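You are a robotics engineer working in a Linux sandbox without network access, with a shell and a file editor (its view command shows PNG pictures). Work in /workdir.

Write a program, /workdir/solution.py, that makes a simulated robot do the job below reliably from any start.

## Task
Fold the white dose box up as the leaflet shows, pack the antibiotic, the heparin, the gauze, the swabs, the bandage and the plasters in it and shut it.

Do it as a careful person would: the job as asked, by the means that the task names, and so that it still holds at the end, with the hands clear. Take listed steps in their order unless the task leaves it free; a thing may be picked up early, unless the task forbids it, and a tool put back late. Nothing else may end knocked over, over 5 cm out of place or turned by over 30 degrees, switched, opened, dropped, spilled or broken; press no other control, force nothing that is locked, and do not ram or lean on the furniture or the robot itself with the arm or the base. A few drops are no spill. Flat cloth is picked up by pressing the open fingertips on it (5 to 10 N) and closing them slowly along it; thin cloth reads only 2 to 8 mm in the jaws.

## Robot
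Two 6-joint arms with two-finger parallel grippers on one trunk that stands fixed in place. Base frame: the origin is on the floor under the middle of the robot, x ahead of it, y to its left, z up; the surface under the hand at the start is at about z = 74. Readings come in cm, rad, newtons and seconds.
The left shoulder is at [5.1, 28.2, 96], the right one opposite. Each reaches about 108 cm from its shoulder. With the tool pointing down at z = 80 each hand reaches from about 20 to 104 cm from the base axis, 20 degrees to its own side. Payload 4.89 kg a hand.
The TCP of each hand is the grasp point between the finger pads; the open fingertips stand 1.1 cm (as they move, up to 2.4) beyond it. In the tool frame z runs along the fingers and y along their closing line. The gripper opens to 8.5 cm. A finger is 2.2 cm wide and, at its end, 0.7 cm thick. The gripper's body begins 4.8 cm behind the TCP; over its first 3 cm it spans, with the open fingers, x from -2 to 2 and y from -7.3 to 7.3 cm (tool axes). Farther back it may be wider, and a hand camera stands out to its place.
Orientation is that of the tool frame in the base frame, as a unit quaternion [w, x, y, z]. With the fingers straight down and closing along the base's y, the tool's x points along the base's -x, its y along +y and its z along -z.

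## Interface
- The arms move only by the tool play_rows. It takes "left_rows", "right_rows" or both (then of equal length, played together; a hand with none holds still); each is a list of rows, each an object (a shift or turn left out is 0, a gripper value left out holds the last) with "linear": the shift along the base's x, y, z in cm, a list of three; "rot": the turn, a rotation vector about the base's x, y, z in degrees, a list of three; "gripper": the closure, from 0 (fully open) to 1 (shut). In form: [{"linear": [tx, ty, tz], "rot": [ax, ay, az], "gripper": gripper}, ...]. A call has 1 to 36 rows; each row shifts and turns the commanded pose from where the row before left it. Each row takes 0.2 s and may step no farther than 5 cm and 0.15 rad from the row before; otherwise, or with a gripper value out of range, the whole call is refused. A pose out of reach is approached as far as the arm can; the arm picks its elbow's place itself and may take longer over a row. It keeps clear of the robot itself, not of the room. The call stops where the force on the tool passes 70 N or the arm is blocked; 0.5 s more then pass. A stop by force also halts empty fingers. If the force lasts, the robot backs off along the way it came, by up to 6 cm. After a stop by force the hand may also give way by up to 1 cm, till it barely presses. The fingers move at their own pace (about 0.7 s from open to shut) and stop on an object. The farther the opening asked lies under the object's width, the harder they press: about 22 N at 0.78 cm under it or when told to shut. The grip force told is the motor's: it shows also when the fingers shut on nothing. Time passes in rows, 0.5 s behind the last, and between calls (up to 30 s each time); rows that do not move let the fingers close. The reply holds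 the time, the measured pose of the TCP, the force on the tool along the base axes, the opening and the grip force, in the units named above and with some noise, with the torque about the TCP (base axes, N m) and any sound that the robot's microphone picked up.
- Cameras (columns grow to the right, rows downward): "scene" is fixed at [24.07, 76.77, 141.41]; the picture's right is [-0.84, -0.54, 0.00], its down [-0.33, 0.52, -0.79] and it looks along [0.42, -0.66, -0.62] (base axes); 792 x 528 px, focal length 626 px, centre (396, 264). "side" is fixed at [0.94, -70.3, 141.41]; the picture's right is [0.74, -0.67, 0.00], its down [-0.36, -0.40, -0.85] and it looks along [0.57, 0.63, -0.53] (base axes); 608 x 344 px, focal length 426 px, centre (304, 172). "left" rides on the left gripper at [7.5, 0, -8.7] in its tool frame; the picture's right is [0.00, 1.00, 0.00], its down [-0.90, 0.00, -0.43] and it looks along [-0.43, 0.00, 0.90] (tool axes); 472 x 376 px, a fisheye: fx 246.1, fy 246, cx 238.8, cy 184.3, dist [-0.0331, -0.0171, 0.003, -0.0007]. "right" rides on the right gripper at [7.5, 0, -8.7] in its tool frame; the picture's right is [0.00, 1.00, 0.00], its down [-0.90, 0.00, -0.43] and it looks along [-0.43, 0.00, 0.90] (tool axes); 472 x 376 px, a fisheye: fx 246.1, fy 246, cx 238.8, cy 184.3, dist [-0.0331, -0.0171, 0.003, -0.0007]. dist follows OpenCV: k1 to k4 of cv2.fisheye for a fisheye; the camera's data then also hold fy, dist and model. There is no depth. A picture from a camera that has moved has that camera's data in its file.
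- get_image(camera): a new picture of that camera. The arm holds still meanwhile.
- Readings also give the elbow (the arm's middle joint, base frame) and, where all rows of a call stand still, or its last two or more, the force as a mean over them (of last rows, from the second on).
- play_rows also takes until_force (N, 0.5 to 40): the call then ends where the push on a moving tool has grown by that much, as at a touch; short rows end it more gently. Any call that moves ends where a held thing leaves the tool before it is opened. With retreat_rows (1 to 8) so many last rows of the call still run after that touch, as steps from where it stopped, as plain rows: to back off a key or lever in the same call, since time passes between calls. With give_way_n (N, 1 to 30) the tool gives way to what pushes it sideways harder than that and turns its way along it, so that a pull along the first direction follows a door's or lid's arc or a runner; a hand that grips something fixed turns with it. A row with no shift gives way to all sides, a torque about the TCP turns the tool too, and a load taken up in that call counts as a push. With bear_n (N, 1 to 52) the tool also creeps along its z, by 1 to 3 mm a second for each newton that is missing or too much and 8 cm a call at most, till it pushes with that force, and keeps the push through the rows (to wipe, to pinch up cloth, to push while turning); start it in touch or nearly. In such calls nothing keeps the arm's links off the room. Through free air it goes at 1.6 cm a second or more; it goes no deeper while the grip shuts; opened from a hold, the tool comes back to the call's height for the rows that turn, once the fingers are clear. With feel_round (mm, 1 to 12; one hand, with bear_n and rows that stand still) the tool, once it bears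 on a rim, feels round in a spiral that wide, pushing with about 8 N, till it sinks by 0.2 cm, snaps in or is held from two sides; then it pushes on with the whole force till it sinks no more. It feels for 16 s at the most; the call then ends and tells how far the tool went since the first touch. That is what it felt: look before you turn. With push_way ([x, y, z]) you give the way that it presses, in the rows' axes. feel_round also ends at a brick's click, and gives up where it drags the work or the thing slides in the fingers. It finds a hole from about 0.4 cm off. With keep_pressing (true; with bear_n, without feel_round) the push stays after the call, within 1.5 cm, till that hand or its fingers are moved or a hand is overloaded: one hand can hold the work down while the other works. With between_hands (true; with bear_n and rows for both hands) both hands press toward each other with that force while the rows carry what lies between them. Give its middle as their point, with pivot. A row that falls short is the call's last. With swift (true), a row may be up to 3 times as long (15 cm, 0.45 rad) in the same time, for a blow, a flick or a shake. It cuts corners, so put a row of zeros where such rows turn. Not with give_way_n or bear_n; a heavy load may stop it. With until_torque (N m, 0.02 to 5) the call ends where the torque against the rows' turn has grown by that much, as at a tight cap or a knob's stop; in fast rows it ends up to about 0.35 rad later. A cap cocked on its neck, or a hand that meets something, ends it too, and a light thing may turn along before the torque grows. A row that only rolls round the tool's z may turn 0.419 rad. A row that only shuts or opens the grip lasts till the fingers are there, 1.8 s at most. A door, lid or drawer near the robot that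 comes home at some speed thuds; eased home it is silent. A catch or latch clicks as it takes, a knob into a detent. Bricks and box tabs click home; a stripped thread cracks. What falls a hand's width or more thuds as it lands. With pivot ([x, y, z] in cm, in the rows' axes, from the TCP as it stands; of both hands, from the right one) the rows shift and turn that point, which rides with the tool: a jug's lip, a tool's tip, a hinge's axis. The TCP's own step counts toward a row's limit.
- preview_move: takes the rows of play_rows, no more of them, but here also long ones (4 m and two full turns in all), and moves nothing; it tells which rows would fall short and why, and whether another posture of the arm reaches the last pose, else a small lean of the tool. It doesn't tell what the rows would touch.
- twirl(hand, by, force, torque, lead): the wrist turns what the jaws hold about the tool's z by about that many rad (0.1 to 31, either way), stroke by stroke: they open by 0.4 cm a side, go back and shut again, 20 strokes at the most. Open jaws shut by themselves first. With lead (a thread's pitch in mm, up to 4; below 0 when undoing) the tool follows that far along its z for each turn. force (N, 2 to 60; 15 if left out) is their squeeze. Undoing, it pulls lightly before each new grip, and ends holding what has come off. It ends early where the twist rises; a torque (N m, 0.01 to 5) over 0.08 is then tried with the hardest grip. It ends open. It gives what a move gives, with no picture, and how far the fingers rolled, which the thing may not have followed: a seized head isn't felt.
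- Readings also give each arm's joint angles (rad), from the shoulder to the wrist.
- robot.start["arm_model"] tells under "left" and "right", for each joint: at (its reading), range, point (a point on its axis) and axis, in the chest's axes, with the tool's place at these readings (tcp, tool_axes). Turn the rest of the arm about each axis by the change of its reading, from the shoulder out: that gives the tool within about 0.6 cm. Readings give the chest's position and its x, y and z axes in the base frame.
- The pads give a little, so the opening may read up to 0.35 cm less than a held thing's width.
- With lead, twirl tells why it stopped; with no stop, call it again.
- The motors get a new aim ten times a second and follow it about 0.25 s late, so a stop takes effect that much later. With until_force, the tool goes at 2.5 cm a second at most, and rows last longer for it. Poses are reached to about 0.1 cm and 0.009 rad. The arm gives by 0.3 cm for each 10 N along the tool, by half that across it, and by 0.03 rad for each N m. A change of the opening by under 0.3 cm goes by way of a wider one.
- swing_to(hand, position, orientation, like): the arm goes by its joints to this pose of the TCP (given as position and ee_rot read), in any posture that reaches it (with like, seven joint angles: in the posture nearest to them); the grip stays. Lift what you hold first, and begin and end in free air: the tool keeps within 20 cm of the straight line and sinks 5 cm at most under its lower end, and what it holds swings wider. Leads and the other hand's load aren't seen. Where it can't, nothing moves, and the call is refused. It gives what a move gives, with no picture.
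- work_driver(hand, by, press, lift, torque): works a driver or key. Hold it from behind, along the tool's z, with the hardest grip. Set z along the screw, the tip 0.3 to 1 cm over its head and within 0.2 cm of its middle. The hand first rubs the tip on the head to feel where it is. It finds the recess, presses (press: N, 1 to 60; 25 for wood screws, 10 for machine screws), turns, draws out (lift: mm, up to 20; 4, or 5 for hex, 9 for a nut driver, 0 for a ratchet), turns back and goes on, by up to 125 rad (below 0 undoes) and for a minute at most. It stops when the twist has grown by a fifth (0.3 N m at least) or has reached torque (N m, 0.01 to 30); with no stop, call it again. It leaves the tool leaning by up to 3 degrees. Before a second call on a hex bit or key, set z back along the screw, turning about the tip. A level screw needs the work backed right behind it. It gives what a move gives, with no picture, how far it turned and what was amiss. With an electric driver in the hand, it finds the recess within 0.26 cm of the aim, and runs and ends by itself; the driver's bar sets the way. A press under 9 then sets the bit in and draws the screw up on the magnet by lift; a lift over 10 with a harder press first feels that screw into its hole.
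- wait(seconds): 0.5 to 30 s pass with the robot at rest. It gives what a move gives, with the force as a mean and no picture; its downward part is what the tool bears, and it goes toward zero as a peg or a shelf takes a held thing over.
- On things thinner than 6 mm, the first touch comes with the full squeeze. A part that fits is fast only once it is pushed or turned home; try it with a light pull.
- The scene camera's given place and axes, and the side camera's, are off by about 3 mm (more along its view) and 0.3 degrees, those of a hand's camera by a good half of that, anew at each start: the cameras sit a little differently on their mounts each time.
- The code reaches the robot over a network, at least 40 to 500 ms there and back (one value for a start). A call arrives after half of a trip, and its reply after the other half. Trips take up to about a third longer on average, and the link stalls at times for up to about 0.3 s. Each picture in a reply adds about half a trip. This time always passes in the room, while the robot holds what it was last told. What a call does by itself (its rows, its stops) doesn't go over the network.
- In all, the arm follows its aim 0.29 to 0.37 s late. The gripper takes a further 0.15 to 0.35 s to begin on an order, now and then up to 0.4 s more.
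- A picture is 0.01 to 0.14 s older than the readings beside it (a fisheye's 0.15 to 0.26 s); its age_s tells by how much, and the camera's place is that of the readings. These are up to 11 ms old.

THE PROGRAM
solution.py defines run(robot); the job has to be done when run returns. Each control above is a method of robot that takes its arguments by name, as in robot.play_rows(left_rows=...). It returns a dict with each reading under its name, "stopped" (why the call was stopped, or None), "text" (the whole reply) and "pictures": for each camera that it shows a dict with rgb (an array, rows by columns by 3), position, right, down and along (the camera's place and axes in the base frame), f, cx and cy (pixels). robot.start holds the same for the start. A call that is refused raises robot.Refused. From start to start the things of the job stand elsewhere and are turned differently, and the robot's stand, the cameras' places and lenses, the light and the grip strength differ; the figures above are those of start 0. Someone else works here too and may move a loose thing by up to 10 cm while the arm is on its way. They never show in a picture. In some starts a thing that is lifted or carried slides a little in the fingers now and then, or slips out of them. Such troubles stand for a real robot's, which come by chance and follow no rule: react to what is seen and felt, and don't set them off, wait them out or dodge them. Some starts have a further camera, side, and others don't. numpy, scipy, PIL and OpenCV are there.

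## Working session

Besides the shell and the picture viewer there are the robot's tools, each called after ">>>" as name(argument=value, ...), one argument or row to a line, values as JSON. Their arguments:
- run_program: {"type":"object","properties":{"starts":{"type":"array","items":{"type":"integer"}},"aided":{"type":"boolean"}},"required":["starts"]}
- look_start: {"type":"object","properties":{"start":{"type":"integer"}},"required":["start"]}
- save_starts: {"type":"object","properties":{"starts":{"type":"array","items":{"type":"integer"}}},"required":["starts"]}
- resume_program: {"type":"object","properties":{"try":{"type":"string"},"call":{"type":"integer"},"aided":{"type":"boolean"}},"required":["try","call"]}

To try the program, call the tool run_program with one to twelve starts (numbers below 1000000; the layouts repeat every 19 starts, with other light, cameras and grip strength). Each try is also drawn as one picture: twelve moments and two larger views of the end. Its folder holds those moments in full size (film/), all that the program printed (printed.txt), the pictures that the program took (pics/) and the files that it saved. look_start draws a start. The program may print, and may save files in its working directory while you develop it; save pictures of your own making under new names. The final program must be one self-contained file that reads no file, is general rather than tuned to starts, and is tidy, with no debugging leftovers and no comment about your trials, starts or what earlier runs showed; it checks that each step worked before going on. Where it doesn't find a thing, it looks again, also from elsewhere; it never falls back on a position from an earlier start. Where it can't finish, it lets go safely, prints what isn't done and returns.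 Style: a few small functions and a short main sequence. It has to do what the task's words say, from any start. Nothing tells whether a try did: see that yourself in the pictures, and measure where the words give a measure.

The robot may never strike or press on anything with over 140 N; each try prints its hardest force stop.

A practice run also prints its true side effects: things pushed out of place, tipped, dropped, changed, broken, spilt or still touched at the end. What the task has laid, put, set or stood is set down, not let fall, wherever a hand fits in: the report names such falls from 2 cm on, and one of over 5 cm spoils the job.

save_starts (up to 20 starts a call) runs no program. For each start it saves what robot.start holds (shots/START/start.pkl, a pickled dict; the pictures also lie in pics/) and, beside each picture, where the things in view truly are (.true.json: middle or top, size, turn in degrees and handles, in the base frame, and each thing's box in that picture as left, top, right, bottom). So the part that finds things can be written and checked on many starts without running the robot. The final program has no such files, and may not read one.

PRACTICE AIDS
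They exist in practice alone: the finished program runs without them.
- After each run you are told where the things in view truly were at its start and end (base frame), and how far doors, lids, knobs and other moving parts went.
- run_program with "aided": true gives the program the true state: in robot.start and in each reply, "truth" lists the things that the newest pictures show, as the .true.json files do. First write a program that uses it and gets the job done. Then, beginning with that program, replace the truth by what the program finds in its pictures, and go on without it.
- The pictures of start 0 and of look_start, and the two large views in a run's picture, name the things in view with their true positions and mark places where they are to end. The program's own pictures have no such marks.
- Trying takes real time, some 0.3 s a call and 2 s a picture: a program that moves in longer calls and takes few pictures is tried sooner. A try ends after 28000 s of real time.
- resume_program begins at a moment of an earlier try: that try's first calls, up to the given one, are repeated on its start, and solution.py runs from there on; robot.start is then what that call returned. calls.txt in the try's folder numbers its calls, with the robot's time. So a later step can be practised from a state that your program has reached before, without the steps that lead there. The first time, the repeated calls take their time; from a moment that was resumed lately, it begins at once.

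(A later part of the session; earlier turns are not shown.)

```bash
cd /workdir && cat src/b_see.py
```

```text
# ---------------------------------------------------------------- seeing

class View:
    """One picture of a hand camera, with the colour cast and the mount's error taken out."""

    def __init__(self, hand, picture, gains=None, mount=np.zeros(6)):
        self.hand, self.cam = hand, picture
        axes = np.array([picture[axis] for axis in ('right', 'down', 'along')], float)
        self.eye = np.asarray(picture['position'], float) + mount[:3] @ axes
        self.axes = Rot.from_rotvec(mount[3:] @ axes).apply(axes)
        rgb = np.asarray(picture['rgb'], np.float32)
        level = rgb.mean(axis=2)
        lit = level > 0.6 * np.percentile(level, 70)
        self.gains = np.median(level[lit, None] / (rgb[lit] + 1), axis=0) if gains is None else gains
        self.rgb = (rgb * self.gains).astype(np.float32)

    def colours(self, points):
        """The colours seen at a grid of points; black outside the picture."""
        cam = self.cam
        x, y, z = np.moveaxis((points - self.eye) @ self.axes.T, -1, 0)
        r = np.hypot(x, y) + 1e-9
        angle = np.arctan2(r, z)
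        if cam.get('model') == 'fisheye':
            spread = angle * np.polyval([*cam['dist'][::-1], 1], angle ** 2)
        else:
            spread = np.tan(np.minimum(angle, 1.5))
        spread = np.where(angle < 0.98, spread, 50) / r
        col, row = cam['cx'] + cam['f'] * spread * x, cam['cy'] + cam.get('fy', cam['f']) * spread * y
        return cv2.remap(self.rgb, col.astype(np.float32), row.astype(np.float32), cv2.INTER_LINEAR)

    def levels(self, points):
        return self.colours(points).mean(axis=-1)


class Grid:
    """Square cells over a part of the table; rows run along x and columns along y."""

    def __init__(self, x0, x1, y0, y1, cell):
        self.cell, self.corner = cell, vec(x0, y0)
        self.x, self.y = np.meshgrid(np.arange(x0, x1, cell), np.arange(y0, y1, cell), indexing='ij')

    @classmethod
    def around(cls, place, radius, cell):
        return cls(place.x - radius, place.x + radius, place.y - radius, place.y + radius, cell)

    def points(self, height):
        return np.stack([self.x, self.y, np.full_like(self.x, TABLE + height)], axis=-1)

    def index(self, points):
        cells = np.round((np.asarray(points)[..., :2] - self.corner) / self.cell).astype(int)
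        return tuple(np.moveaxis(np.clip(cells, 0, np.array(self.x.shape) - 1), -1, 0))

    def outline(self, points):
        return [np.round((np.asarray(points)[:, :2] - self.corner)[:, ::-1] / self.cell * 16).astype(np.int32)]

    def fill(self, polygon):
        return cv2.fillPoly(np.zeros(self.x.shape, np.uint8), self.outline(polygon), 1, shift=4) > 0

    def trace(self, line):
        return cv2.polylines(np.zeros(self.x.shape, np.uint8), self.outline(line), False, 1, shift=4) > 0

    def distance(self, mask):
        return cv2.distanceTransform((~mask).astype(np.uint8), cv2.DIST_L2, 5) * self.cell


ROOM = Grid(25, 120, -80, 80, 0.5)


def whiteness(view, grid, height=CARD):
    """A map: 1 where card is seen, -1 where the darker table is, 0 where the robot hides it."""
    level = view.levels(grid.points(height))
    if not level.any():
        return level
    shown = level > 0.4 * np.percentile(level[level > 0], 90)
    split = cv2.threshold(np.clip(level[shown], 0, 255).astype(np.uint8), 0, 1, cv2.THRESH_OTSU)[0]
    return np.where(shown, np.where(level > split, 1, -1), 0).astype(np.float32)


def table_shows(view, frame, points):
    """Whether the view passes these points and meets no card, which is brighter or, in shade, warmer."""
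    grid = Grid.around(frame, 35, 0.5)
    card = view.colours(grid.points(CARD))[(whiteness(view, grid) > 0) & grid.fill(frame.to_base(BLANK * (0.6, 0.85, 0)))]
    if not len(card):
        return False
    shaded, bright = np.percentile(card[:, 1], (20, 95))
    card, seen = np.median(card[card[:, 1] <= shaded], axis=0), np.median(view.colours(frame.to_base([points]))[0], axis=0)
    return seen[1] < 0.55 * bright or (seen[1] < 0.88 * bright and seen[0] * card[2] < 0.95 * seen[2] * card[0])


def search_frame(views, marks, near, radius):
    """The rough frame, near another, in which the marks have card on their inside and table on their outside."""
    white = np.clip(sum(whiteness(view, ROOM, marks[0, 0, 2]) for view in views), -1, 1)
    white = cv2.copyMakeBorder(white, 90, 89, 90, 89, cv2.BORDER_CONSTANT, value=0)
    window, best = Grid(-45, 45, -45, 45, ROOM.cell), (-np.inf, None)
    within = (np.hypot(ROOM.x - near.x, ROOM.y - near.y) < radius).astype(np.uint8)
    for yaw in near.yaw + np.arange(-50, 51, 2):
        template = np.zeros(window.x.shape, np.float32)
        for out in (-2, -1.25, -0.5, 0.5, 1.25, 2):
            points = Frame(0, 0, yaw).to_base(marks[:, 0] + out * marks[:, 1])
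            np.add.at(template, window.index(points), -np.sign(out))
        _, score, _, (col, row) = cv2.minMaxLoc(cv2.matchTemplate(white, template, cv2.TM_CCORR), within)
        if score > best[0]:
            best = (score, Frame(ROOM.x[row, col], ROOM.y[row, col], yaw))
    return best[1]


def edge_offsets(view, frame, marks, reach):
    """How far outside each mark the picture steps from card to table; NaN where it does not."""
    steps = np.arange(-reach - 0.4, reach + 0.41, 0.05)
    points = marks[:, None, 0] + steps[None, :, None] * marks[:, None, 1]
    level = cv2.GaussianBlur(view.levels(frame.to_base(points)), (7, 1), 1.2) + 1
    rows, at = np.arange(len(marks)), (level[:, 6:-10] / level[:, 10:-6]).argmax(axis=1)
    near, far = (level[rows, at + beyond] / level[rows, at] for beyond in (11, 16))
    return np.where((far > 0.36) & (np.minimum(near, far) < 0.86), steps[at + 8], np.nan)


def robust_solve(slope, offset, prior, reach):
    """Least squares that gives up, little by little, on the offsets that do not agree."""
    seen, step = np.isfinite(offset), np.zeros(slope.shape[1])
    slope, offset = slope[seen], offset[seen]
    for width in np.geomspace(reach, 0.12, 8):
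        weighted = slope.T * (1 + ((offset - slope @ step) / width) ** 2) ** -2
        step = np.linalg.solve(weighted @ slope + np.diag(prior), weighted @ offset)
    return step


def frame_slope(marks):
    return np.c_[marks[:, 1, :2], np.cross(marks[:, 0], marks[:, 1])[:, 2]]


def fit_frame(views, frame, marks):
    """Move the frame till the marks lie on the pictures' edges. Returns it and the share that do."""
    slope = np.tile(frame_slope(marks), (len(views), 1))
    for reach in (2, 2, 1, 0.6, 0.5):
        offset = np.concatenate([edge_offsets(view, frame, marks, reach) for view in views])
        step = robust_solve(slope, offset, (0.2, 0.2, 40), reach)
        frame = frame.moved(step[0], step[1], np.degrees(step[2]))
    agree = np.abs(offset - slope @ step) < 0.25
    return frame, agree.reshape(len(views), -1).any(axis=0).mean()


def card_beyond(view, frame, marks):
    """The share of the marks that have more card outside them, as the foot of a wall has."""
    steps = np.r_[-0.25, np.linspace(0.8, 3.6, 15)]
    level = view.levels(frame.to_base(marks[:, None, 0] + steps[None, :, None] * marks[:, None, 1]))
    return np.mean(level[:, 1:].max(axis=1) > 0.95 * level[:, 0])


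def find_frame(views, near, marks):
    """The fit from the last known frame, unless one from somewhere around it is clearly better."""
    def merit(fit):
        return fit[1] - card_beyond(views[0], fit[0], marks)

    starts = [near.moved(u, v) for u in range(-9, 10, 3) for v in range(-9, 10, 3)] + [search_frame(views, marks, near, 14)]
    kept, best = fit_frame(views, near, marks), max((fit_frame(views, start, marks) for start in starts), key=merit)
    return best if merit(best) > merit(kept) + 0.06 else kept


def fit_mounts(views, frame):
    """The shift and turn of each camera on its mount, from views of the flat blank from several sides."""
    points, normals = frame.to_base(FLAT_MARKS[:, 0]), frame.turn.apply(FLAT_MARKS[:, 1])
    slopes = []
    for view in views:
        ray = points - view.eye
        shift = normals - UP * ((normals * ray).sum(axis=1) / ray[:, 2])[:, None]
        own = -np.c_[shift @ view.axes.T, np.cross(ray, shift) @ view.axes.T]
        slopes.append(np.hstack([frame_slope(FLAT_MARKS), np.ones((len(ray), 1))]
                                + [own * (hand == view.hand) for hand in HANDS]))
    offset = np.concatenate([edge_offsets(view, frame, FLAT_MARKS, 0.7) for view in views])
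    step = robust_solve(np.vstack(slopes), offset, [0.2, 0.2, 40, 1] + ([3] * 3 + [1e4] * 3) * 2, 0.7)
    return dict(zip(HANDS, step[4:].reshape(2, 6)))


def pack_patches(view, grid, name, height):
    """The cells of each patch in the pack's colour, without and with the label and glare that break it up."""
    low, high = PACKS[name][0]
    hue, saturation, value = np.moveaxis(cv2.cvtColor(view.colours(grid.points(height)), cv2.COLOR_RGB2HSV), 2, 0)
    coloured = ((hue - low) % 360 < high - low) & (saturation > 0.3) & (value > 45)
    coloured = cv2.medianBlur(coloured.astype(np.uint8), 3) > 0
    around = cv2.medianBlur(np.clip(value, 0, 255).astype(np.uint8), int(7 / grid.cell) * 2 + 1)
    pale = (value > 1.22 * around) & (saturation < 0.32) & (around > 45)
    for mask, gap in ((coloured, 1.5), (coloured | pale, 0.3)):
        _, patches = cv2.connectedComponents((grid.distance(mask) < gap).astype(np.uint8))
        for patch in (mask & (patches == index) for index in np.unique(patches[coloured])):
            if 3 < patch.sum() * grid.cell ** 2 < 75 and coloured[patch].mean() > 0.1:
                yield np.c_[grid.x[patch], grid.y[patch]].astype(np.float32)


def pack_in(views, grid, name, rough):
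    """The frame (U along the long side) of the patch nearest to the pack's size; a rough one may lie on its side."""
    length, width, thickness = PACKS[name][1]
    best = (3.5 if rough else 0.8, None)
    for view, (across, height, doubt) in product(views, [(width, thickness, 0), (thickness, width, 0.3)][:1 + rough]):
        for points in pack_patches(view, grid, name, height):
            centre, sides, yaw = cv2.minAreaRect(points)
            flank = vec(*(view.eye[:2] - centre), 0) * height / (view.eye[2] - TABLE)
            sides = sides - np.abs(rz(-yaw).apply(flank)[:2])
            misfit = np.abs(np.sort(sides) - (across, length)).max() + np.linalg.norm(flank) / 3 + doubt
            if misfit < best[0]:
                best = (misfit, Frame(*(centre - flank[:2] / 2), wrap(yaw + 90 * (sides[0] < sides[1]))))
    return best[1]


def bare_table(views):
    """The cells of the room that some picture shows as neither white nor coloured nor hidden."""
    bare = np.zeros(ROOM.x.shape, bool)
    for view in views:
        saturation = cv2.cvtColor(view.colours(ROOM.points(0)), cv2.COLOR_RGB2HSV)[..., 1]
        plain = (whiteness(view, ROOM, 0) < 0) & (saturation < 0.25)
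        bare |= cv2.morphologyEx(plain.astype(np.uint8), cv2.MORPH_OPEN, np.ones((5, 5))) > 0
    return bare
```

```bash
cd /workdir && cat src/c_bot.py src/d_room.py
```

```text
# ---------------------------------------------------------------- moving

UPRIGHT = Rot.identity()


def closure(opening):
    return float(np.clip(1 - opening / JAWS, 0, 1))


class Bot:
    """The two hands. A pose is the place of the shut fingers' end and their turn from straight down."""

    def __init__(self, robot):
        self.robot, self.state = robot, robot.start
        self.box, self.packs, self.leaflet, self.table = Frame(65, 0), {}, None, None
        self.aim, self.gains, self.mounts = {}, {}, {hand: np.zeros(6) for hand in HANDS}
        self.sounds, self.folded = '', False
        for hand in HANDS:
            self.sync(hand)

    def call(self, control, **arguments):
        self.state = getattr(self.robot, control)(**arguments)
        self.sounds += ''.join(line for line in self.state['text'].splitlines() if line.startswith('heard'))

    def sync(self, hand):
        """Take the measured pose for the one that the next row starts from."""
        w, x, y, z = self.state[hand + '_ee_rot']
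        self.aim[hand] = (vec(*self.state[hand + '_position']), Rot.from_quat([x, y, z, w]))

    def tip(self, hand):
        w, x, y, z = self.state[hand + '_ee_rot']
        return self.box.to_local(self.state[hand + '_position'] + Rot.from_quat([x, y, z, w]).apply(UP * TIP))

    def turn(self, hand):
        return self.box.turn.inv() * self.aim[hand][1] * DOWN.inv()

    def force(self, hand):
        return self.box.turn.inv().apply(self.state[hand + '_force'])

    def load(self, hand):
        return np.linalg.norm(self.force(hand))

    def opening(self, hand):
        return self.state[hand + '_opening']

    def path(self, hand, poses, step, frame):
        """The TCP's poses, one for each row, that take the fingers' end straight from pose to pose."""
        rows = [self.aim[hand]]
        for point, turn in poses:
            place, start = rows[-1]
            tip, goal = place + start.apply(UP * TIP), frame.to_base(point)
            swing = (frame.turn * turn * DOWN * start.inv()).as_rotvec()
            count = int(max(1, np.ceil(np.linalg.norm(goal - tip) / step), np.ceil(np.linalg.norm(swing) / 0.14)))
            for share in np.arange(1, count + 1) / count:
                now = Rot.from_rotvec(swing * share) * start
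                rows.append((tip + (goal - tip) * share - now.apply(UP * TIP), now))
        return rows[1:]

    def assume(self, hand, pose):
        """Let the next rows go on as if the hand had been sent to this pose."""
        self.aim[hand] = self.path(hand, [pose], 4, self.box)[-1]

    def row(self, hand, place, turn, grip):
        row = {'linear': (place - self.aim[hand][0]).tolist(),
               'rot': (turn * self.aim[hand][1].inv()).as_rotvec(degrees=True).tolist()}
        self.aim[hand] = (place, turn)
        return row if grip is None else {**row, 'gripper': float(grip)}

    def move_hands(self, poses, grip=None, step=4.0, frame=None, **options):
        """Move the hands through their poses, with one closure or one for each row. True if stopped."""
        paths = {hand: self.path(hand, poses[hand], step, frame or self.box) for hand in poses}
        count, grips = max(map(len, paths.values())), np.atleast_1d(grip)
        for first in range(0, count, 36):
            rows = {hand + '_rows': [self.row(hand, *path[min(k, len(path) - 1)], grips[min(k, len(grips) - 1)])
                                     for k in range(first, min(count, first + 36))] for hand, path in paths.items()}
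            self.call('play_rows', **rows, **options)
            stopped = bool(self.state['stopped']) or 'out of reach' in self.state['text']
            for hand in paths:
                if stopped or self.load(hand) < 2.5:
                    self.sync(hand)
            if stopped:
                break
        return stopped

    def move(self, hand, poses, grip=None, step=4.0, frame=None, **options):
        return self.move_hands({hand: poses}, grip, step, frame, **options)

    def bear(self, hand, force, way, rows, shift=np.zeros(3), **options):
        """Creep along a way till the hand pushes with that force. Later rows go on from where it got."""
        row = {'linear': self.box.turn.apply(shift / rows).tolist()}
        self.call('play_rows', **{hand + '_rows': [row] * rows}, bear_n=force,
                  push_way=self.box.turn.apply(way).tolist(), **options)

    def hold_down(self, hand, force):
        self.bear(hand, force, -UP, 8, keep_pressing=True)
        self.sync(hand)

    def rise(self, hand, height):
        """Go straight up; a hand that was pressing springs part of the way and needs a second move."""
        for _ in range(3):
            self.sync(hand)
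            tip, turn = self.tip(hand), self.turn(hand)
            if tip[2] < height - 1:
                self.move(hand, [(tip + UP * min(2.5, height - tip[2]), turn), (vec(*tip[:2], height), turn)])

    def wait(self, seconds):
        self.call('wait', seconds=seconds)

    def view(self, hand):
        picture = self.robot.get_image(camera=hand)['pictures'][hand]
        view = View(hand, picture, self.gains.get(hand), self.mounts[hand])
        self.gains[hand] = view.gains
        return view

    def look(self, eyes, frame=None, grip=1):
        """Pictures with each hand's camera at (u, v, height) and the hand turned by the fourth value."""
        poses = {hand: [(vec(u, v, height) + rz(turn).apply((EYE[0], 0, -EYE[1])), rz(turn))] * 3
                 for hand, (u, v, height, turn) in eyes.items()}
        self.move_hands(poses, grip, frame=frame)
        return [self.view(hand) for hand in eyes]

    def make_way(self, hand):
        """Park the other hand if it is over the box."""
        for other in HANDS.keys() - {hand}:
            if (self.tip(other)[1] + 8) * HANDS[other] < 30:
                self.park(other)

    def park(self, hand):
        self.rise(hand, 22)
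        self.move(hand, [(vec(-4, 40 * HANDS[hand] - 8, 24), UPRIGHT)], grip=1)


def locate(bot, hand, marks, v, height=30):
    """Find the box anew by the marks, looking down on it, and from elsewhere if that fails."""
    bot.rise(hand, 12)
    for u, higher, turn in ((-5, 0, 0), (-2, 4, -40 * HANDS[hand]), (-9, 10, 0)):
        views = bot.look({hand: (u, v, height + higher, turn)})
        box, share = find_frame(views, bot.box, marks)
        if share > 0.55:
            bot.box = box
            return views[0]
    raise Failed('the box is not to be seen')


def look_in_box(bot, hand):
    bot.make_way(hand)
    return locate(bot, hand, RIM_MARKS, 0, 34)


def pin(bot, hand, v, find, turn=UPRIGHT, force=50):
    """Hold the box down with shut fingers that lean out of the other hand's way; then find it with that hand."""
    lean = rx(-35 * HANDS[hand]) * turn
    for _ in range(3):
        bot.rise(hand, 12)
        bot.move(hand, [(vec(0, v, 12), lean), (vec(0, v, 7), lean)], 1)
        if not bot.move(hand, [(vec(0, v, 1.1), lean)], until_force=6):
            bot.hold_down(hand, force)
        find()
        if np.hypot(*(bot.tip(hand)[:2] - (0, v))) < 1.5 and bot.load(hand) > force / 2:
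            return
    raise Failed('the box cannot be held down')


def hold_front(bot):
    """Find the box, then hold it by its front wall, where the finger also guides the flap."""
    turn = rx(-15) * rz(-90)
    for _ in range(3):
        locate(bot, 'left', RIM_MARKS, 2)
        bot.move('left', [(vec(4, v, z), turn) for v, z in ((14, 16), (13, 7), (9.5, 6.6))], 1)
        bot.hold_down('left', 18)
        if abs(bot.tip('left')[2] - 5.7) < 0.7 and bot.load('left') > 10:
            return
    raise Failed('the front wall cannot be held')


# ---------------------------------------------------------------- handling the packs

def hand_for(place):
    return 'left' if place.y > 0 else 'right'


def reach_of(hand, x, y):
    """The distance from the middle of the arm's range."""
    return np.hypot(x - 5, y - 40 * HANDS[hand])


def survey(bot, eyes):
    """Pictures of the table from these places (x, y, turn) of the left hand and their mirror images."""
    for hand in HANDS:
        bot.rise(hand, 21)
    return [view for x, y, turn in eyes
            for view in bot.look({hand: (x, y * side, 43, turn * side) for hand, side in HANDS.items()}, Frame())]


def find_packs(bot, names, views=()):
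    """Note roughly where these packs lie, looking again from other places for those not seen."""
    for eyes in SURVEYS:
        views = views if views and eyes is SURVEYS[0] else survey(bot, eyes)
        found = {name: pack_in(views, Grid(30, 115, -75, 75, 0.25), name, True) for name in names}
        bot.packs.update({name: place for name, place in found.items() if place})
        names = [name for name in names if not found[name]]
        if not names:
            return
    raise Failed('not to be seen: ' + ', '.join(names))


def look_at_pack(bot, hand, name):
    """How a pack lies, seen from above; where glare or a tilt spoils that, two slanted views may settle it."""
    def views(*offsets):
        eyes = [(min(place.x - back, 87), place.y - inward * HANDS[hand], 32, 70 * HANDS[hand]) for back, inward in offsets]
        return [bot.look({hand: eye}, Frame())[0] for eye in eyes]

    place = bot.packs[name]
    grid, above = Grid.around(place, 18, 0.1), views((0, 0))
    seen = pack_in(above, grid, name, False)
    if seen:
        return seen
    slanted = views((13, 0), (6, 13))
    one, other = (pack_in([view], grid, name, False) for view in slanted)
    if one and other and apart(one, other) < 1:
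        return one
    return pack_in(above, grid, name, True) or pack_in(slanted, grid, name, True)


def sight_pack(bot, name):
    """Bring a camera right over the pack to see just how it lies. Returns the hand."""
    for _ in range(5):
        place = bot.packs[name]
        hand = hand_for(place)
        bot.make_way(hand)
        bot.rise(hand, 21)
        bot.move(hand, [(vec(min(place.x, bot.box.x + 8), place.y, 22), rz(35 * HANDS[hand]))], frame=Frame())
        seen = look_at_pack(bot, hand, name)
        if not seen:
            find_packs(bot, [name])
            continue
        bot.packs[name] = seen
        if apart(seen, place) < 2.5:
            return hand
    raise Failed(f'the {name} cannot be made out')


def footprint(name, place):
    length, width, _ = PACKS[name][1]
    return ROOM.fill(place.to_base([(a * length / 2, b * width / 2, 0) for a, b in ((1, 1), (1, -1), (-1, -1), (-1, 1))]))


def clear_of_packs(bot, name):
    """A map of the distance to the nearest other pack."""
    return ROOM.distance(np.any([footprint(other, place) for other, place in bot.packs.items() if other != name], axis=0))


def clear_of_walls(bot):
    return ROOM.distance(ROOM.trace(bot.box.to_base(WALLS)) & bot.folded)


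def grippable(bot, name, x, y, margin):
    """Where the pack, turned as it is, would be within reach, clear of the leaflet and open to the fingers."""
    place, walls = bot.packs[name], clear_of_walls(bot)
    spots, across = np.stack([x, y], axis=-1), place.turn.apply(V)[:2] * (PACKS[name][1][1] / 2 + 1.2)
    room = np.minimum(clear_of_packs(bot, name), walls - 0.5)
    return ((reach_of(hand_for(place), x, y) < 89 - 3 * margin)
            & (ROOM.distance(bot.leaflet)[ROOM.index(spots)] > 10.5 + margin) & (walls[ROOM.index(spots)] > 2)
            & (np.minimum(room[ROOM.index(spots + across)], room[ROOM.index(spots - across)]) > 1.2 + margin))


def free_spot(bot, name, room, sliding):
    """The nearest new spot outside the room where the pack is easy to grip; if it slides, by a clear path."""
    start = bot.packs[name]
    side, others = HANDS[hand_for(start)], clear_of_packs(bot, name)
    beyond = np.maximum(0, ROOM.y * side - (ROOM.y[bot.table] * side).max())
    cost = np.hypot(ROOM.x - start.x, ROOM.y - start.y) + 2 * beyond
    good = ((ROOM.distance(room) > 5) & (others > 6) & grippable(bot, name, ROOM.x, ROOM.y, 1.5)
            & (ROOM.x >= ROOM.x[bot.table].min()) & (beyond < 7) & (ROOM.y * side > 0) & (cost > 2))
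    blocked = np.minimum(np.minimum(others, ROOM.distance(room)) + 1.5, ROOM.distance(bot.leaflet))
    for x, y in np.c_[ROOM.x[good], ROOM.y[good]][np.argsort(cost[good])]:
        way = blocked[ROOM.index(np.linspace((start.x, start.y), (x, y), 20))]
        if not sliding or way.min() >= min(5, way[0] - 0.3):
            return Frame(x, y, start.yaw)
    raise Failed(f'there is no free spot for the {name}')


def home_of(bot, name):
    return bot.box.moved(*PACKS[name][2])


def draw(bot, hand, name, spot, lean, above, force):
    """Slide a pack to the spot with a fingertip on its top, feeling for that from so far above."""
    start = bot.packs[name]
    shift, begin = spot.origin - start.origin, vec(start.x, start.y, PACKS[name][1][2]) - lowest_corner(lean)
    bot.move(hand, [(begin + UP * above + lean.apply(UP * 13), lean), (begin + UP * above, lean)], 1, frame=Frame())
    if bot.move(hand, [(begin - UP * 0.6, lean)], frame=Frame(), until_force=3):
        bot.bear(hand, force, -UP, 4)
        bot.bear(hand, force, -UP, min(36, int(np.linalg.norm(shift)) + 2), bot.box.turn.inv().apply(shift))
        bot.packs[name] = Frame(spot.x, spot.y, start.yaw)
    bot.rise(hand, 4 + above)
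    bot.move(hand, [(bot.tip(hand) + bot.turn(hand).apply(UP * (17 - above)), bot.turn(hand))])


def slide(bot, hand, name):
    """Draw a pack that cannot be gripped where it lies to a better spot; in the box, to its own place."""
    start, card = bot.packs[name], ROOM.fill(bot.box.to_base(WALLS if bot.folded else BLANK))
    if not (bot.folded and card[ROOM.index(start.origin)]):
        spot = free_spot(bot, name, card, True)
    elif bot.box.to_local(start.origin)[1] > BACK[1]:
        bot.park('left')
        pin(bot, 'right', -20, lambda: locate(bot, 'left', RIM_MARKS, 0), force=20)
        hand, spot = 'left', home_of(bot, name)
    else:
        bot.park('right')
        hold_front(bot)
        hand, spot = 'right', bot.box.moved(0, -22)
    if not bot.folded or ROOM.distance(card)[ROOM.index(start.origin)] > 10:
        draw(bot, hand, name, spot, rx(-15 * HANDS[hand]) * ry(-25), 1.2, 7)
    else:
        heading = np.degrees(np.arctan2(spot.y - start.y, spot.x - start.x))
        draw(bot, hand, name, spot, rz(heading) * ry(18) * rz(wrap(heading - 90) - heading), 6.5, 4)
        look_in_box(bot, hand)


def squeezes(bot, hand):
    return bot.state[hand + '_grasp_force'] > 2.5


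def holds(bot, hand, name):
    return squeezes(bot, hand) and np.abs(bot.opening(hand) - vec(*PACKS[name][1][1:])).min() < 0.6


def release(bot, hand):
    bot.move(hand, [(bot.tip(hand), bot.turn(hand))] * 2, closure(bot.opening(hand) + 1.1))
    bot.rise(hand, 14)


def grip(bot, hand, name):
    """Grip the pack lightly, across its width or, if it lies on its side, its thickness, and lift it a little."""
    place, (_, width, thickness) = bot.packs[name], PACKS[name][1]
    bot.move(hand, [(UP * 14, UPRIGHT), (UP * 8.5, UPRIGHT)], closure(width + 1.6), frame=place)
    bot.move(hand, [(UP * 0.25, UPRIGHT)], frame=place, until_force=4)
    low = UP * max(0.25, bot.tip(hand)[2])
    for across in (width, thickness) if low[2] < 1.7 else ():
        bot.move(hand, [(low, UPRIGHT)] * 4, closure(across - 0.4), frame=place)
        if squeezes(bot, hand):
            break
    if holds(bot, hand, name):
        bot.move(hand, [(UP * 3.5, UPRIGHT)], step=1.5, frame=place)
    if not holds(bot, hand, name):
        bot.move(hand, [(bot.tip(hand), bot.turn(hand))] * 2, closure(width + 1.6))
        bot.rise(hand, 21)
    return holds(bot, hand, name)


def pick(bot, name):
    """Take the pack up. Returns the hand, or None for one at its place in the box that the fingers cannot get at."""
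    misses = 0
    for _ in range(9):
        hand = sight_pack(bot, name)
        place = bot.packs[name]
        if misses < 2 and grippable(bot, name, place.x, place.y, 0):
            if grip(bot, hand, name):
                return hand
            misses += 1
        elif bot.folded and apart(place, home_of(bot, name)) < 1.3:
            return None
        else:
            slide(bot, hand, name)
            misses = 0
    raise Failed(f'the {name} cannot be gripped')


def set_down(bot, hand, name, place):
    """Lower the held pack till it bears and let go, unless it has met something high."""
    touched = bot.move(hand, [(-UP * 0.7, UPRIGHT)], step=0.45, frame=place, until_force=3)
    placed = touched and holds(bot, hand, name) and bot.tip(hand)[2] < 3.2
    if placed:
        release(bot, hand)
    return placed


def carry(bot, hand, name, stops, height):
    """Carry the held pack through these frames and set it down at the last, or else where it was. False if lost."""
    start, placed = bot.packs[name], False
    for way in ([start, *stops], [*stops[::-1], start]):
        if holds(bot, hand, name):
            bot.move(hand, [(vec(stop.x, stop.y, height), stop.turn) for stop in way], step=3, frame=Frame())
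        if holds(bot, hand, name):
            placed = set_down(bot, hand, name, way[-1])
    if holds(bot, hand, name):
        raise Failed(f'the {name} cannot be set down')
    bot.packs[name] = Frame(*bot.box.to_base(bot.tip(hand))[:2], stops[-1].yaw)
    bot.rise(hand, 14)
    return placed


# ---------------------------------------------------------------- making room

def find_leaflet(bot, views):
    """The cells taken by the leaflet, which stands beyond the blank, and those behind it."""
    known = ROOM.distance(ROOM.fill(bot.box.to_base(BLANK))) < 1.2
    for name, place in bot.packs.items():
        known |= ROOM.distance(footprint(name, place)) < 2
    white = np.any([whiteness(view, ROOM, 0) > 0 for view in views], axis=0)
    taken = white & ~bare_table(views) & ~known & (ROOM.x > bot.box.x + 8) & (np.abs(ROOM.y) < 50)
    return np.maximum.accumulate(cv2.morphologyEx(taken.astype(np.uint8), cv2.MORPH_OPEN, np.ones((3, 3))) > 0)


def between(start, end, share):
    return Frame(*(a + (b - a) * share for a, b in ((start.x, end.x), (start.y, end.y), (start.yaw, end.yaw))))


def needed_room(start, end):
    """The cells that the blank sweeps on its way, and those that the folding takes at its end."""
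    swept = np.any([ROOM.fill(between(start, end, share).to_base(BLANK)) for share in np.linspace(0, 1, 8)], axis=0)
    return (ROOM.distance(swept) < 1) | ROOM.fill(end.to_base(WORK))


def in_the_way(bot, room):
    return [name for name, place in bot.packs.items() if (footprint(name, place) & room).any()]


def suits(bot, place):
    """Whether both hands reach all of the box at this place, clear of the leaflet."""
    return (abs(place.yaw) < 3 and -1.5 < place.y < 13.5
            and reach_of('left', *place.to_base((18.3, 1, 0))[:2]) < 90.3
            and reach_of('right', *place.to_base((7.5, 3.3, 0))[:2]) < 88
            and not (ROOM.fill(place.to_base(WORK)) & bot.leaflet).any())


def work_place(bot):
    """Where to fold: square to the robot, near where the blank lies, with few packs in the way."""
    if suits(bot, bot.box):
        return bot.box
    middle, options = bot.box.moved(0, -8), []
    for y in range(0, 13, 2):
        place = next((Frame(x, y) for x in np.arange(middle.x, 48, -0.5) if suits(bot, Frame(x + 1, y))), None)
        if place:
            crowd = len(in_the_way(bot, needed_room(bot.box, place)))
            options.append((8 * crowd + 4 * (middle.x - place.x) + abs(y - 8 - middle.y) / 2, y, place))
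    if not options:
        raise Failed('there is no room to fold in')
    return min(options)[2]


def drag_blank(bot, goal):
    """Press on the blank with a fingertip of each hand and slide it to the goal."""
    start = bot.box
    holds_at = {'left': (vec(3, 9, 0), rx(-10)), 'right': (vec(3, -24, 0), rx(10))}

    def poses(shares, height):
        return {hand: [(between(start, goal, share).to_base(point) - UP * (TABLE - height) - lowest_corner(lean), lean)
                       for share in shares] for hand, (point, lean) in holds_at.items()}

    travel = np.linalg.norm(goal.to_base(BLANK) - start.to_base(BLANK), axis=1).max()
    for height in (14, 1.5):
        bot.move_hands(poses([0], height), 1, frame=Frame())
    bot.move_hands(poses([0], CARD + 0.3), frame=Frame())
    for shares in ([0] * 6, np.linspace(0, 1, min(36, int(travel) + 3))):
        bot.move_hands(poses(shares, CARD + 0.3), frame=Frame(), bear_n=14, push_way=[0, 0, -1])
    bot.box = goal
    for hand in HANDS:
        bot.rise(hand, 21)


def find_blank(bot):
    for eyes in SURVEYS:
        views = survey(bot, eyes)
        box, share = fit_frame(views, search_frame(views, FLAT_MARKS, bot.box, 40), FLAT_MARKS)
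        if share > 0.6:
            bot.box = box
            return views
    raise Failed('the flat box is not to be seen')


def calibrate(bot):
    """Learn how the cameras sit on the hands from pictures of the blank with the hands turned."""
    find_blank(bot)
    views = [view for height, turn in ((38, -80), (30, 0), (38, 80))
             for view in bot.look({'left': (-3, 9, height, turn), 'right': (-3, -25, height, turn)})]
    box, share = fit_frame(views, bot.box, FLAT_MARKS)
    if share > 0.6:
        for hand, change in fit_mounts(views, box).items():
            bot.mounts[hand] = bot.mounts[hand] + change


def make_room(bot):
    """Lay the blank square to the robot, with no pack where the fingers have to go."""
    for _ in range(10):
        views = find_blank(bot)
        find_packs(bot, list(PACKS), views)
        bot.leaflet = find_leaflet(bot, views)
        if bot.table is None:
            bot.table = ROOM.fill([place.origin for place in (*bot.packs.values(), bot.box.moved(-6, 0))])
        goal = work_place(bot)
        room = needed_room(bot.box, goal)
        crowd = in_the_way(bot, room)
        for name in sorted(crowd, key=lambda name: bot.packs[name].x):
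            hand = pick(bot, name)
            carry(bot, hand, name, [free_spot(bot, name, room, False)], 3.5)
        if not crowd and goal is bot.box:
            return
        if not crowd:
            drag_blank(bot, goal)
    raise Failed('the blank does not come to lie clear')
```

```bash
cd /workdir && cat src/e_fold.py
```

```text
# ---------------------------------------------------------------- folding

def lowest_corner(turn):
    """From the middle of the fingers' end to its lowest corner or edge."""
    axes = turn.apply([U, V])
    return -(np.clip(axes[:, 2] / 0.2, -1, 1) * PAD) @ axes


def touching(point, normal, turn):
    """The pose in which the leading corner of the fingers' end lies on a face at this point."""
    axes = turn.apply([U, V])
    return point + (np.clip(axes @ normal / 0.3, -1, 1) * PAD) @ axes, turn


def towards_lid(angle):
    return vec(0, -cs(angle)[0], cs(angle)[1])


def pry(bot, hand, edge, out, length, turn, rock, angle, force, gap=0.7):
    """Lift a flat panel's edge by friction, rocking the fingertip under it. True if it stays on the finger."""
    twist = np.cross(rock, out)[2]

    def pose(point, lean=6, yaw=3):
        tilt = rz(yaw * twist) * Rot.from_rotvec(np.cross(rock, UP) * lean, degrees=True)
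        return point + tilt.apply(out * PAD[0] + rock * PAD[1]), tilt * turn

    beside = edge + out * gap + UP * 0.4
    angles = vec(3.3, 6.5, 9.5, *np.arange(13.5, angle, 4)) * min(1, 5.4 / length)
    arc = [beside - out * length * (1 - c) + UP * (length * s + (0.2 if k < 3 else 0.5))
           for k, (c, s) in enumerate(map(cs, angles))]
    bot.move(hand, [pose(beside + UP * height) for height in (7.6, 1.6, 0)], 1)
    bot.bear(hand, 5, -UP, 5)
    if bot.force(hand)[2] < 2 and bot.tip(hand)[2] < -0.2:
        bot.sync(hand)
        bot.move(hand, [pose(beside - UP * 0.35)])
    bot.bear(hand, force, -out, round(13 * gap))
    bot.assume(hand, pose(beside))
    bot.move(hand, [pose(point) for point in arc[:3]] + [pose(arc[2], -28)] + [pose(point, -28, -3) for point in arc[2:]])
    bot.sync(hand)
    bot.assume(hand, (bot.tip(hand) - GIVE * bot.force(hand), bot.turn(hand)))
    return bot.force(hand) @ out > 1.5


def has_left(bot, hand, middle, along):
    """Whether the table shows past this spot, so that the panel that lay there has gone up."""
    eye = (0, middle[1] + HANDS[hand] * 9, 30, -90 * HANDS[hand])
    return table_shows(bot.look({hand: eye})[0], bot.box, [middle + along * share for share in np.linspace(-1, 1, 21)])


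def crease(bot, hand, hinge, out, length, turn, rock, most):
    """Raise a flat panel and bend it so far past upright that it springs back to about upright."""
    lean = Rot.from_rotvec(np.cross(rock, UP) * -28, degrees=True) * turn
    radius = length - 1.3
    for force in (16, 18, 20, 22, 20, 18):
        if pry(bot, hand, hinge + out * length, out, length, turn, rock, 47, force):
            axis = hinge + UP * CARD / 2
            rising = [(axis + out * (length * cs(a)[0] + PAD[0]) + UP * (radius - lower), lean)
                      for a, lower in ((62, 0.3), (72, 0.2), (81, 0.1), (90, 0))]
            over = [touching(axis + radius * (out * c + UP * s) + CARD / 2 * (out * s - UP * c), out * s - UP * c, lean)
                    for c, s in map(cs, np.linspace(100, most, 9))]
            bot.move(hand, rising + over, step=1.5)
            bot.wait(5 if length > 5 else 3)
            bot.move(hand, over[::-3] + [(axis + out * 3.5 + UP * height, lean) for height in (radius, 9)])
        else:
            bot.move(hand, [(bot.tip(hand) + UP * 3 + out, lean)])
        if has_left(bot, hand, hinge + (out + UP) * 0.6 * length, np.cross(out, UP) * 3):
            return
    raise Failed('a panel does not come up')


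def fold_sides(bot):
    def find():
        locate(bot, 'left', END_MARKS, 4)

    for _ in range(3):
        bot.park('left')
        place = bot.box
        pin(bot, 'right', -1, find)
        if np.abs(bot.box.to_base(BLANK) - place.to_base(BLANK)).max() < 1.5:
            break
        make_room(bot)
    else:
        raise Failed('the blank does not stay in its place')
    for side in (1, -1):
        crease(bot, 'left', vec(side * 11.15, 1, 0), U * side, 5.35, UPRIGHT, V, 148)
        find()


def fold_ear(bot, hand, side):
    """Sweep an ear round with one open finger, then pinch it against its side wall to set the crease."""
    end, wide, narrow = HANDS[hand], 5.0, 1.9
    turn, corner = rx(-15 * end) * rz(-90 * end), vec(side * 11.15, end * 9.35, 0)
    sweep = [corner + vec(side * (wide / 2 + 0.35 - 4 * cs(a)[1]), end * 4 * cs(a)[0], np.interp(a, (-45, 100), (2, 3)))
             for a in np.linspace(-45, 135, 14)]
    pinched = corner + vec(side * (CARD - narrow) / 2, -end * 3.8, 3)
    bot.move(hand, [(point, turn) for point in (sweep[0] + UP * 8, sweep[0], *sweep)], closure(wide))
    bot.move(hand, [(point, turn) for point in (*np.linspace(sweep[-1], pinched, 7)[1:], *[pinched] * 5)],
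             [closure(opening) for opening in np.linspace(wide, narrow, 7)[1:]])
    bot.rise(hand, 11)


def fold_ears(bot, hand, find):
    """Fold in both ears at this hand's end of the box."""
    for side in (-1, 1):
        for _ in range(3):
            fold_ear(bot, hand, side)
            folded = has_left(bot, hand, vec(side * 11.3, HANDS[hand] * 12.3, 3.3), V)
            find()
            if folded:
                break
        else:
            raise Failed('an ear does not stay folded in')


def fold_front_ears(bot):
    def find():
        locate(bot, 'left', END_MARKS, 4)

    bot.park('left')
    pin(bot, 'right', -5, find, force=45)
    fold_ears(bot, 'left', find)


def on_front(wall, top, inner, along):
    """The point so far along the inner wall, for these angles of the front's three creases."""
    links = ((5.3, wall), (0.7, wall + top), (along, wall + top + inner))
    return vec(0, 9.65, CARD / 2) + sum(length * vec(0, *cs(angle)) for length, angle in links)


def behind_front(wall, over):
    """The pose that pushes the front wall, at this angle, just under its top."""
    return vec(0, 9.65, CARD / 2) + 5.95 * vec(0, *cs(wall)) + rx(-20).apply((0, 1.25, -over)), rx(-20) * rz(-90)


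def curl_inner_wall(bot, force):
    """Pry the inner wall up and bend it past upright while the front wall still lies flat. False if it slips off."""
    def at_edge(top, inner, lean, over):
        turn = rx(lean) * rz(-90)
        return on_front(0, top, inner, 5.2) + turn.apply((-0.9 - 0.15 * cs(top + inner - lean)[1], 0, -over)), turn

    keys = np.array([(3, 22, 10, 1.2), (12, 45, 20, 1.3), (15, 75, 32, 1.8), (17, 103, 34, 2.4)])
    curl = [at_edge(*key) for a, b in zip(keys, keys[1:]) for key in np.linspace(a, b, 4)[:3]] + [at_edge(*keys[-1])] * 5
    if not pry(bot, 'left', V * 20.85, V, 5.3, rz(-90), -U, 54, force):
        bot.move('left', [(bot.tip('left') + UP * 2 + V * 3, rz(-90))])
        return False
    bot.move('left', [(vec(0, 22, 4), rz(-90)), (vec(0, 22.5, 1.5), rz(-90)), (curl[0][0] + V * 0.8, curl[0][1])], step=1.5)
    bot.bear('left', 6, -V, 7)
    bot.assume('left', curl[0])
    bot.move('left', curl, step=1.5)
    bot.move('left', [(vec(0, 18.5, 4), rx(15) * rz(-90)), (vec(0, 20.5, 5), rz(-90)), (vec(0, 20, 8), rx(-10) * rz(-60))], step=2)
    return True


def raise_front_wall(bot):
    """Lift the front wall by the inner wall to break its crease, then push it upright. False if not gripped."""
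    def holding(wall, inner, along=2.0):
        return on_front(wall, 5, inner, along), rx(wall + inner - 85)

    bot.move('left', [holding(0, 57, 8), holding(0, 57)], closure(3.5), step=2)
    bot.move('left', [holding(0, 57)] * 3, 1)
    if not 0.1 < bot.opening('left') < 0.7:
        bot.move('left', [holding(0, 57, 2), holding(0, 57, 8), (vec(0, 21, 9), rz(-90))], closure(3.5), step=2)
        return False
    bot.move('left', [holding(wall, 57 - wall / 5) for wall in (7, 14, 21, 28, 35, 42, 49, 55, 55, 55)]
             + [holding(wall, 55) for wall in (45, 37, 30)], step=2)
    bot.move('left', [holding(30, 55)] * 4 + [holding(30, 55, 7)], closure(3.5), step=2)
    turn = behind_front(30, 1)[1]
    bot.move('left', [(vec(0, 20, 10), turn), (vec(0, 17.5, 1.5), turn)], 1, step=2)
    bot.move('left', [behind_front(wall, np.interp(wall, (70, 88), (1, 0.6))) for wall in (30, 40, 50, 60, 70, 80, 88, 88)], step=1)
    return True


def roll_inner_wall(bot):
    """Roll the inner wall in over the ears, push it against the front wall and hold it there."""
    def pressing(wall, top, inner, along, lean):
        turn = rx(lean) * rz(-90)
        across, normal = turn.apply(-U), vec(0, cs(wall + top + inner)[1], -cs(wall + top + inner)[0])
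        return on_front(wall, top, inner, along) - 0.05 * normal + PAD[0] * across * np.clip(normal @ across / 0.15, -1, 1), turn

    bot.move('left', [pressing(*key) for key in ((88, 8, 55, 0, -20), (88, 8, 57, 0.6, -10), (88, 8, 58, 1.4, 0),
                                                 (88, 9, 60, 2.6, 5), (88, 10, 64, 4.1, 10))], step=1)
    bot.move('left', [pressing(*key) for key in ((88, 12, 75, 4.1, 10), (88, 13, 85, 4.1, 10), (89, 16, 92, 3.6, 10),
                                                 (89, 22, 98, 3.2, 10))], until_force=25)
    for force in (10, 16, 24, 24, 30, 30):
        bot.bear('left', force, vec(0, 0.3, -0.95), 12)
        if bot.tip('left')[2] < 1.7:
            break
    else:
        raise Failed('the inner wall does not pass the ears')
    bot.bear('left', 12, V, 8, UP * (1.4 - bot.tip('left')[2]))
    bot.bear('left', 18, V, 8)
    bot.bear('left', 16, V, 5, UP * (0.9 - bot.tip('left')[2]))
    bot.hold_down('left', 25)


def seat_tabs(bot):
    """Press on the wall's top with the free hand till the tabs click into their slots."""
    turn, bot.sounds = rz(15) * ry(-48), ''
    for v in (8.8, 8.5, 9.1, 8.7):
        locate(bot, 'right', LID_MARKS, -24)
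        top = vec(-9.5, v, 6.1) - lowest_corner(turn)
        way = [(vec(-13, 0, 10), turn), (top + vec(-4, 0, 2), turn), (top + vec(-1, 0, 1.2), turn), (top + UP * 0.5, turn)]
        bot.move('right', way, 1)
        for force in (8, 16, 26, 36, 44):
            bot.bear('right', force, -UP, 7)
            if bot.sounds.count('click') >= 2:
                break
        bot.rise('right', 9)
        bot.move('right', way[1::-1])
        if bot.sounds.count('click') >= 2:
            return
    raise Failed('the tabs do not click into their slots')


def fold_front(bot):
    for force in (16, 17, 18, 20, 22, 18):
        if curl_inner_wall(bot, force) and raise_front_wall(bot):
            break
    else:
        raise Failed('the inner wall does not come up')
    roll_inner_wall(bot)
    seat_tabs(bot)
    bot.move('right', [(vec(0, -22, 16), UPRIGHT)])
    bot.move('left', [(bot.tip('left') + vec(0, -0.5, 1), bot.turn('left')), (bot.tip('left') + vec(0, -2, 12), rz(-90))])


def fold_back_ears(bot):
    def find():
        locate(bot, 'right', LID_MARKS, -24)

    locate(bot, 'left', RIM_MARKS, 0)
    pin(bot, 'left', 2, find, rz(90), 45)
    fold_ears(bot, 'right', find)


def behind_lid(wall, lid, lean):
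    """The pose that pushes on the lid's outside, for these angles of the back wall and the lid."""
    normal = towards_lid(wall + lid - 90)
    return touching(BACK + 5.3 * towards_lid(wall) + 12 * towards_lid(wall + lid) + CARD / 2 * normal, normal, rx(lean))


def lift_lid(bot, end, force):
    """Pry the lid up by its end, so far behind the middle of the box, and push it on till the back wall stands."""
    def under(angle, deeper, lean):
        return BACK + (radius - deeper) * towards_lid(angle) - rx(lean).apply(V * PAD[0]), rx(lean) * turn

    bot.move('right', [(vec(0, -end - 2, 18), rz(90))])
    pry(bot, 'right', -V * end, -V, 20, rz(90), -U, 47, force, 1.7)
    radius, turn = np.hypot(*(bot.tip('right') + V * PAD[0] - BACK)[1:]), bot.turn('right')
    for key in ((8.5, 0.15, 20), (8.5, 0.5, 36), (8.7, 1.6, 48)):
        bot.move('right', [under(*key)], step=1.5)
    keys = ((16, 1.6, 54), (23, 1.4, 58), (32, 1.4, 60), (40, 1.6, 60), (52, radius - 19, 58))
    bot.move('right', [under(*key) for key in keys] + [behind_lid(wall, 0, 56) for wall in (66, 75, 83, 91)], step=1.2)


def raise_back_wall(bot):
    """Stand the back wall up to break its crease. It does not stay, so the lid is laid back out of the way."""
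    for force in (10, 12, 14, 16, 12):
        lift_lid(bot, 38, force)
        bot.wait(2)
        bot.move('right', [behind_lid(wall, 0, 56) for wall in (78, 66, 54)]
                 + [(BACK + 36 * towards_lid(36), rx(50)), (vec(0, -44, 20), rz(45))], step=3)
        if has_left(bot, 'right', vec(0, -34.5, CARD), U * 5):
            break
        locate(bot, 'right', LID_MARKS, -24)
    else:
        raise Failed('the back wall does not come up')
    bot.move('right', [(vec(0, -26, 20), UPRIGHT)] + [(BACK + 14 * towards_lid(angle) + UP / 2, UPRIGHT)
                                                     for angle in (50, 35, 20, 10, 0)], step=2)
    bot.bear('right', 5, -UP, 10)
    bot.wait(3)
    bot.rise('right', 12)


def crease_lid(bot):
    """Turn in the lid's wings and flap, with the lid held on the table."""
    def pin_lid(v, marks):
        bot.move('right', [(vec(0, -48, 22), UPRIGHT)])
        pin(bot, 'left', v, lambda: locate(bot, 'right', marks, -35, 26))

    pin_lid(-26, LID_MARKS)
    crease(bot, 'right', vec(10.75, -26, 0), U, 4.55, UPRIGHT, -V, 172)
    locate(bot, 'right', LID_MARKS[LID_MARKS[:, 0, 0] < 10.5], -35, 26)
    crease(bot, 'right', vec(-10.75, -26, 0), -U, 4.55, UPRIGHT, -V, 172)
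    pin_lid(-19, FLAP_MARKS)
    crease(bot, 'right', V * -33.25, -V, 4.75, rz(90), -U, 136)
    bot.rise('left', 14)
    bot.park('right')
    bot.folded = True
```

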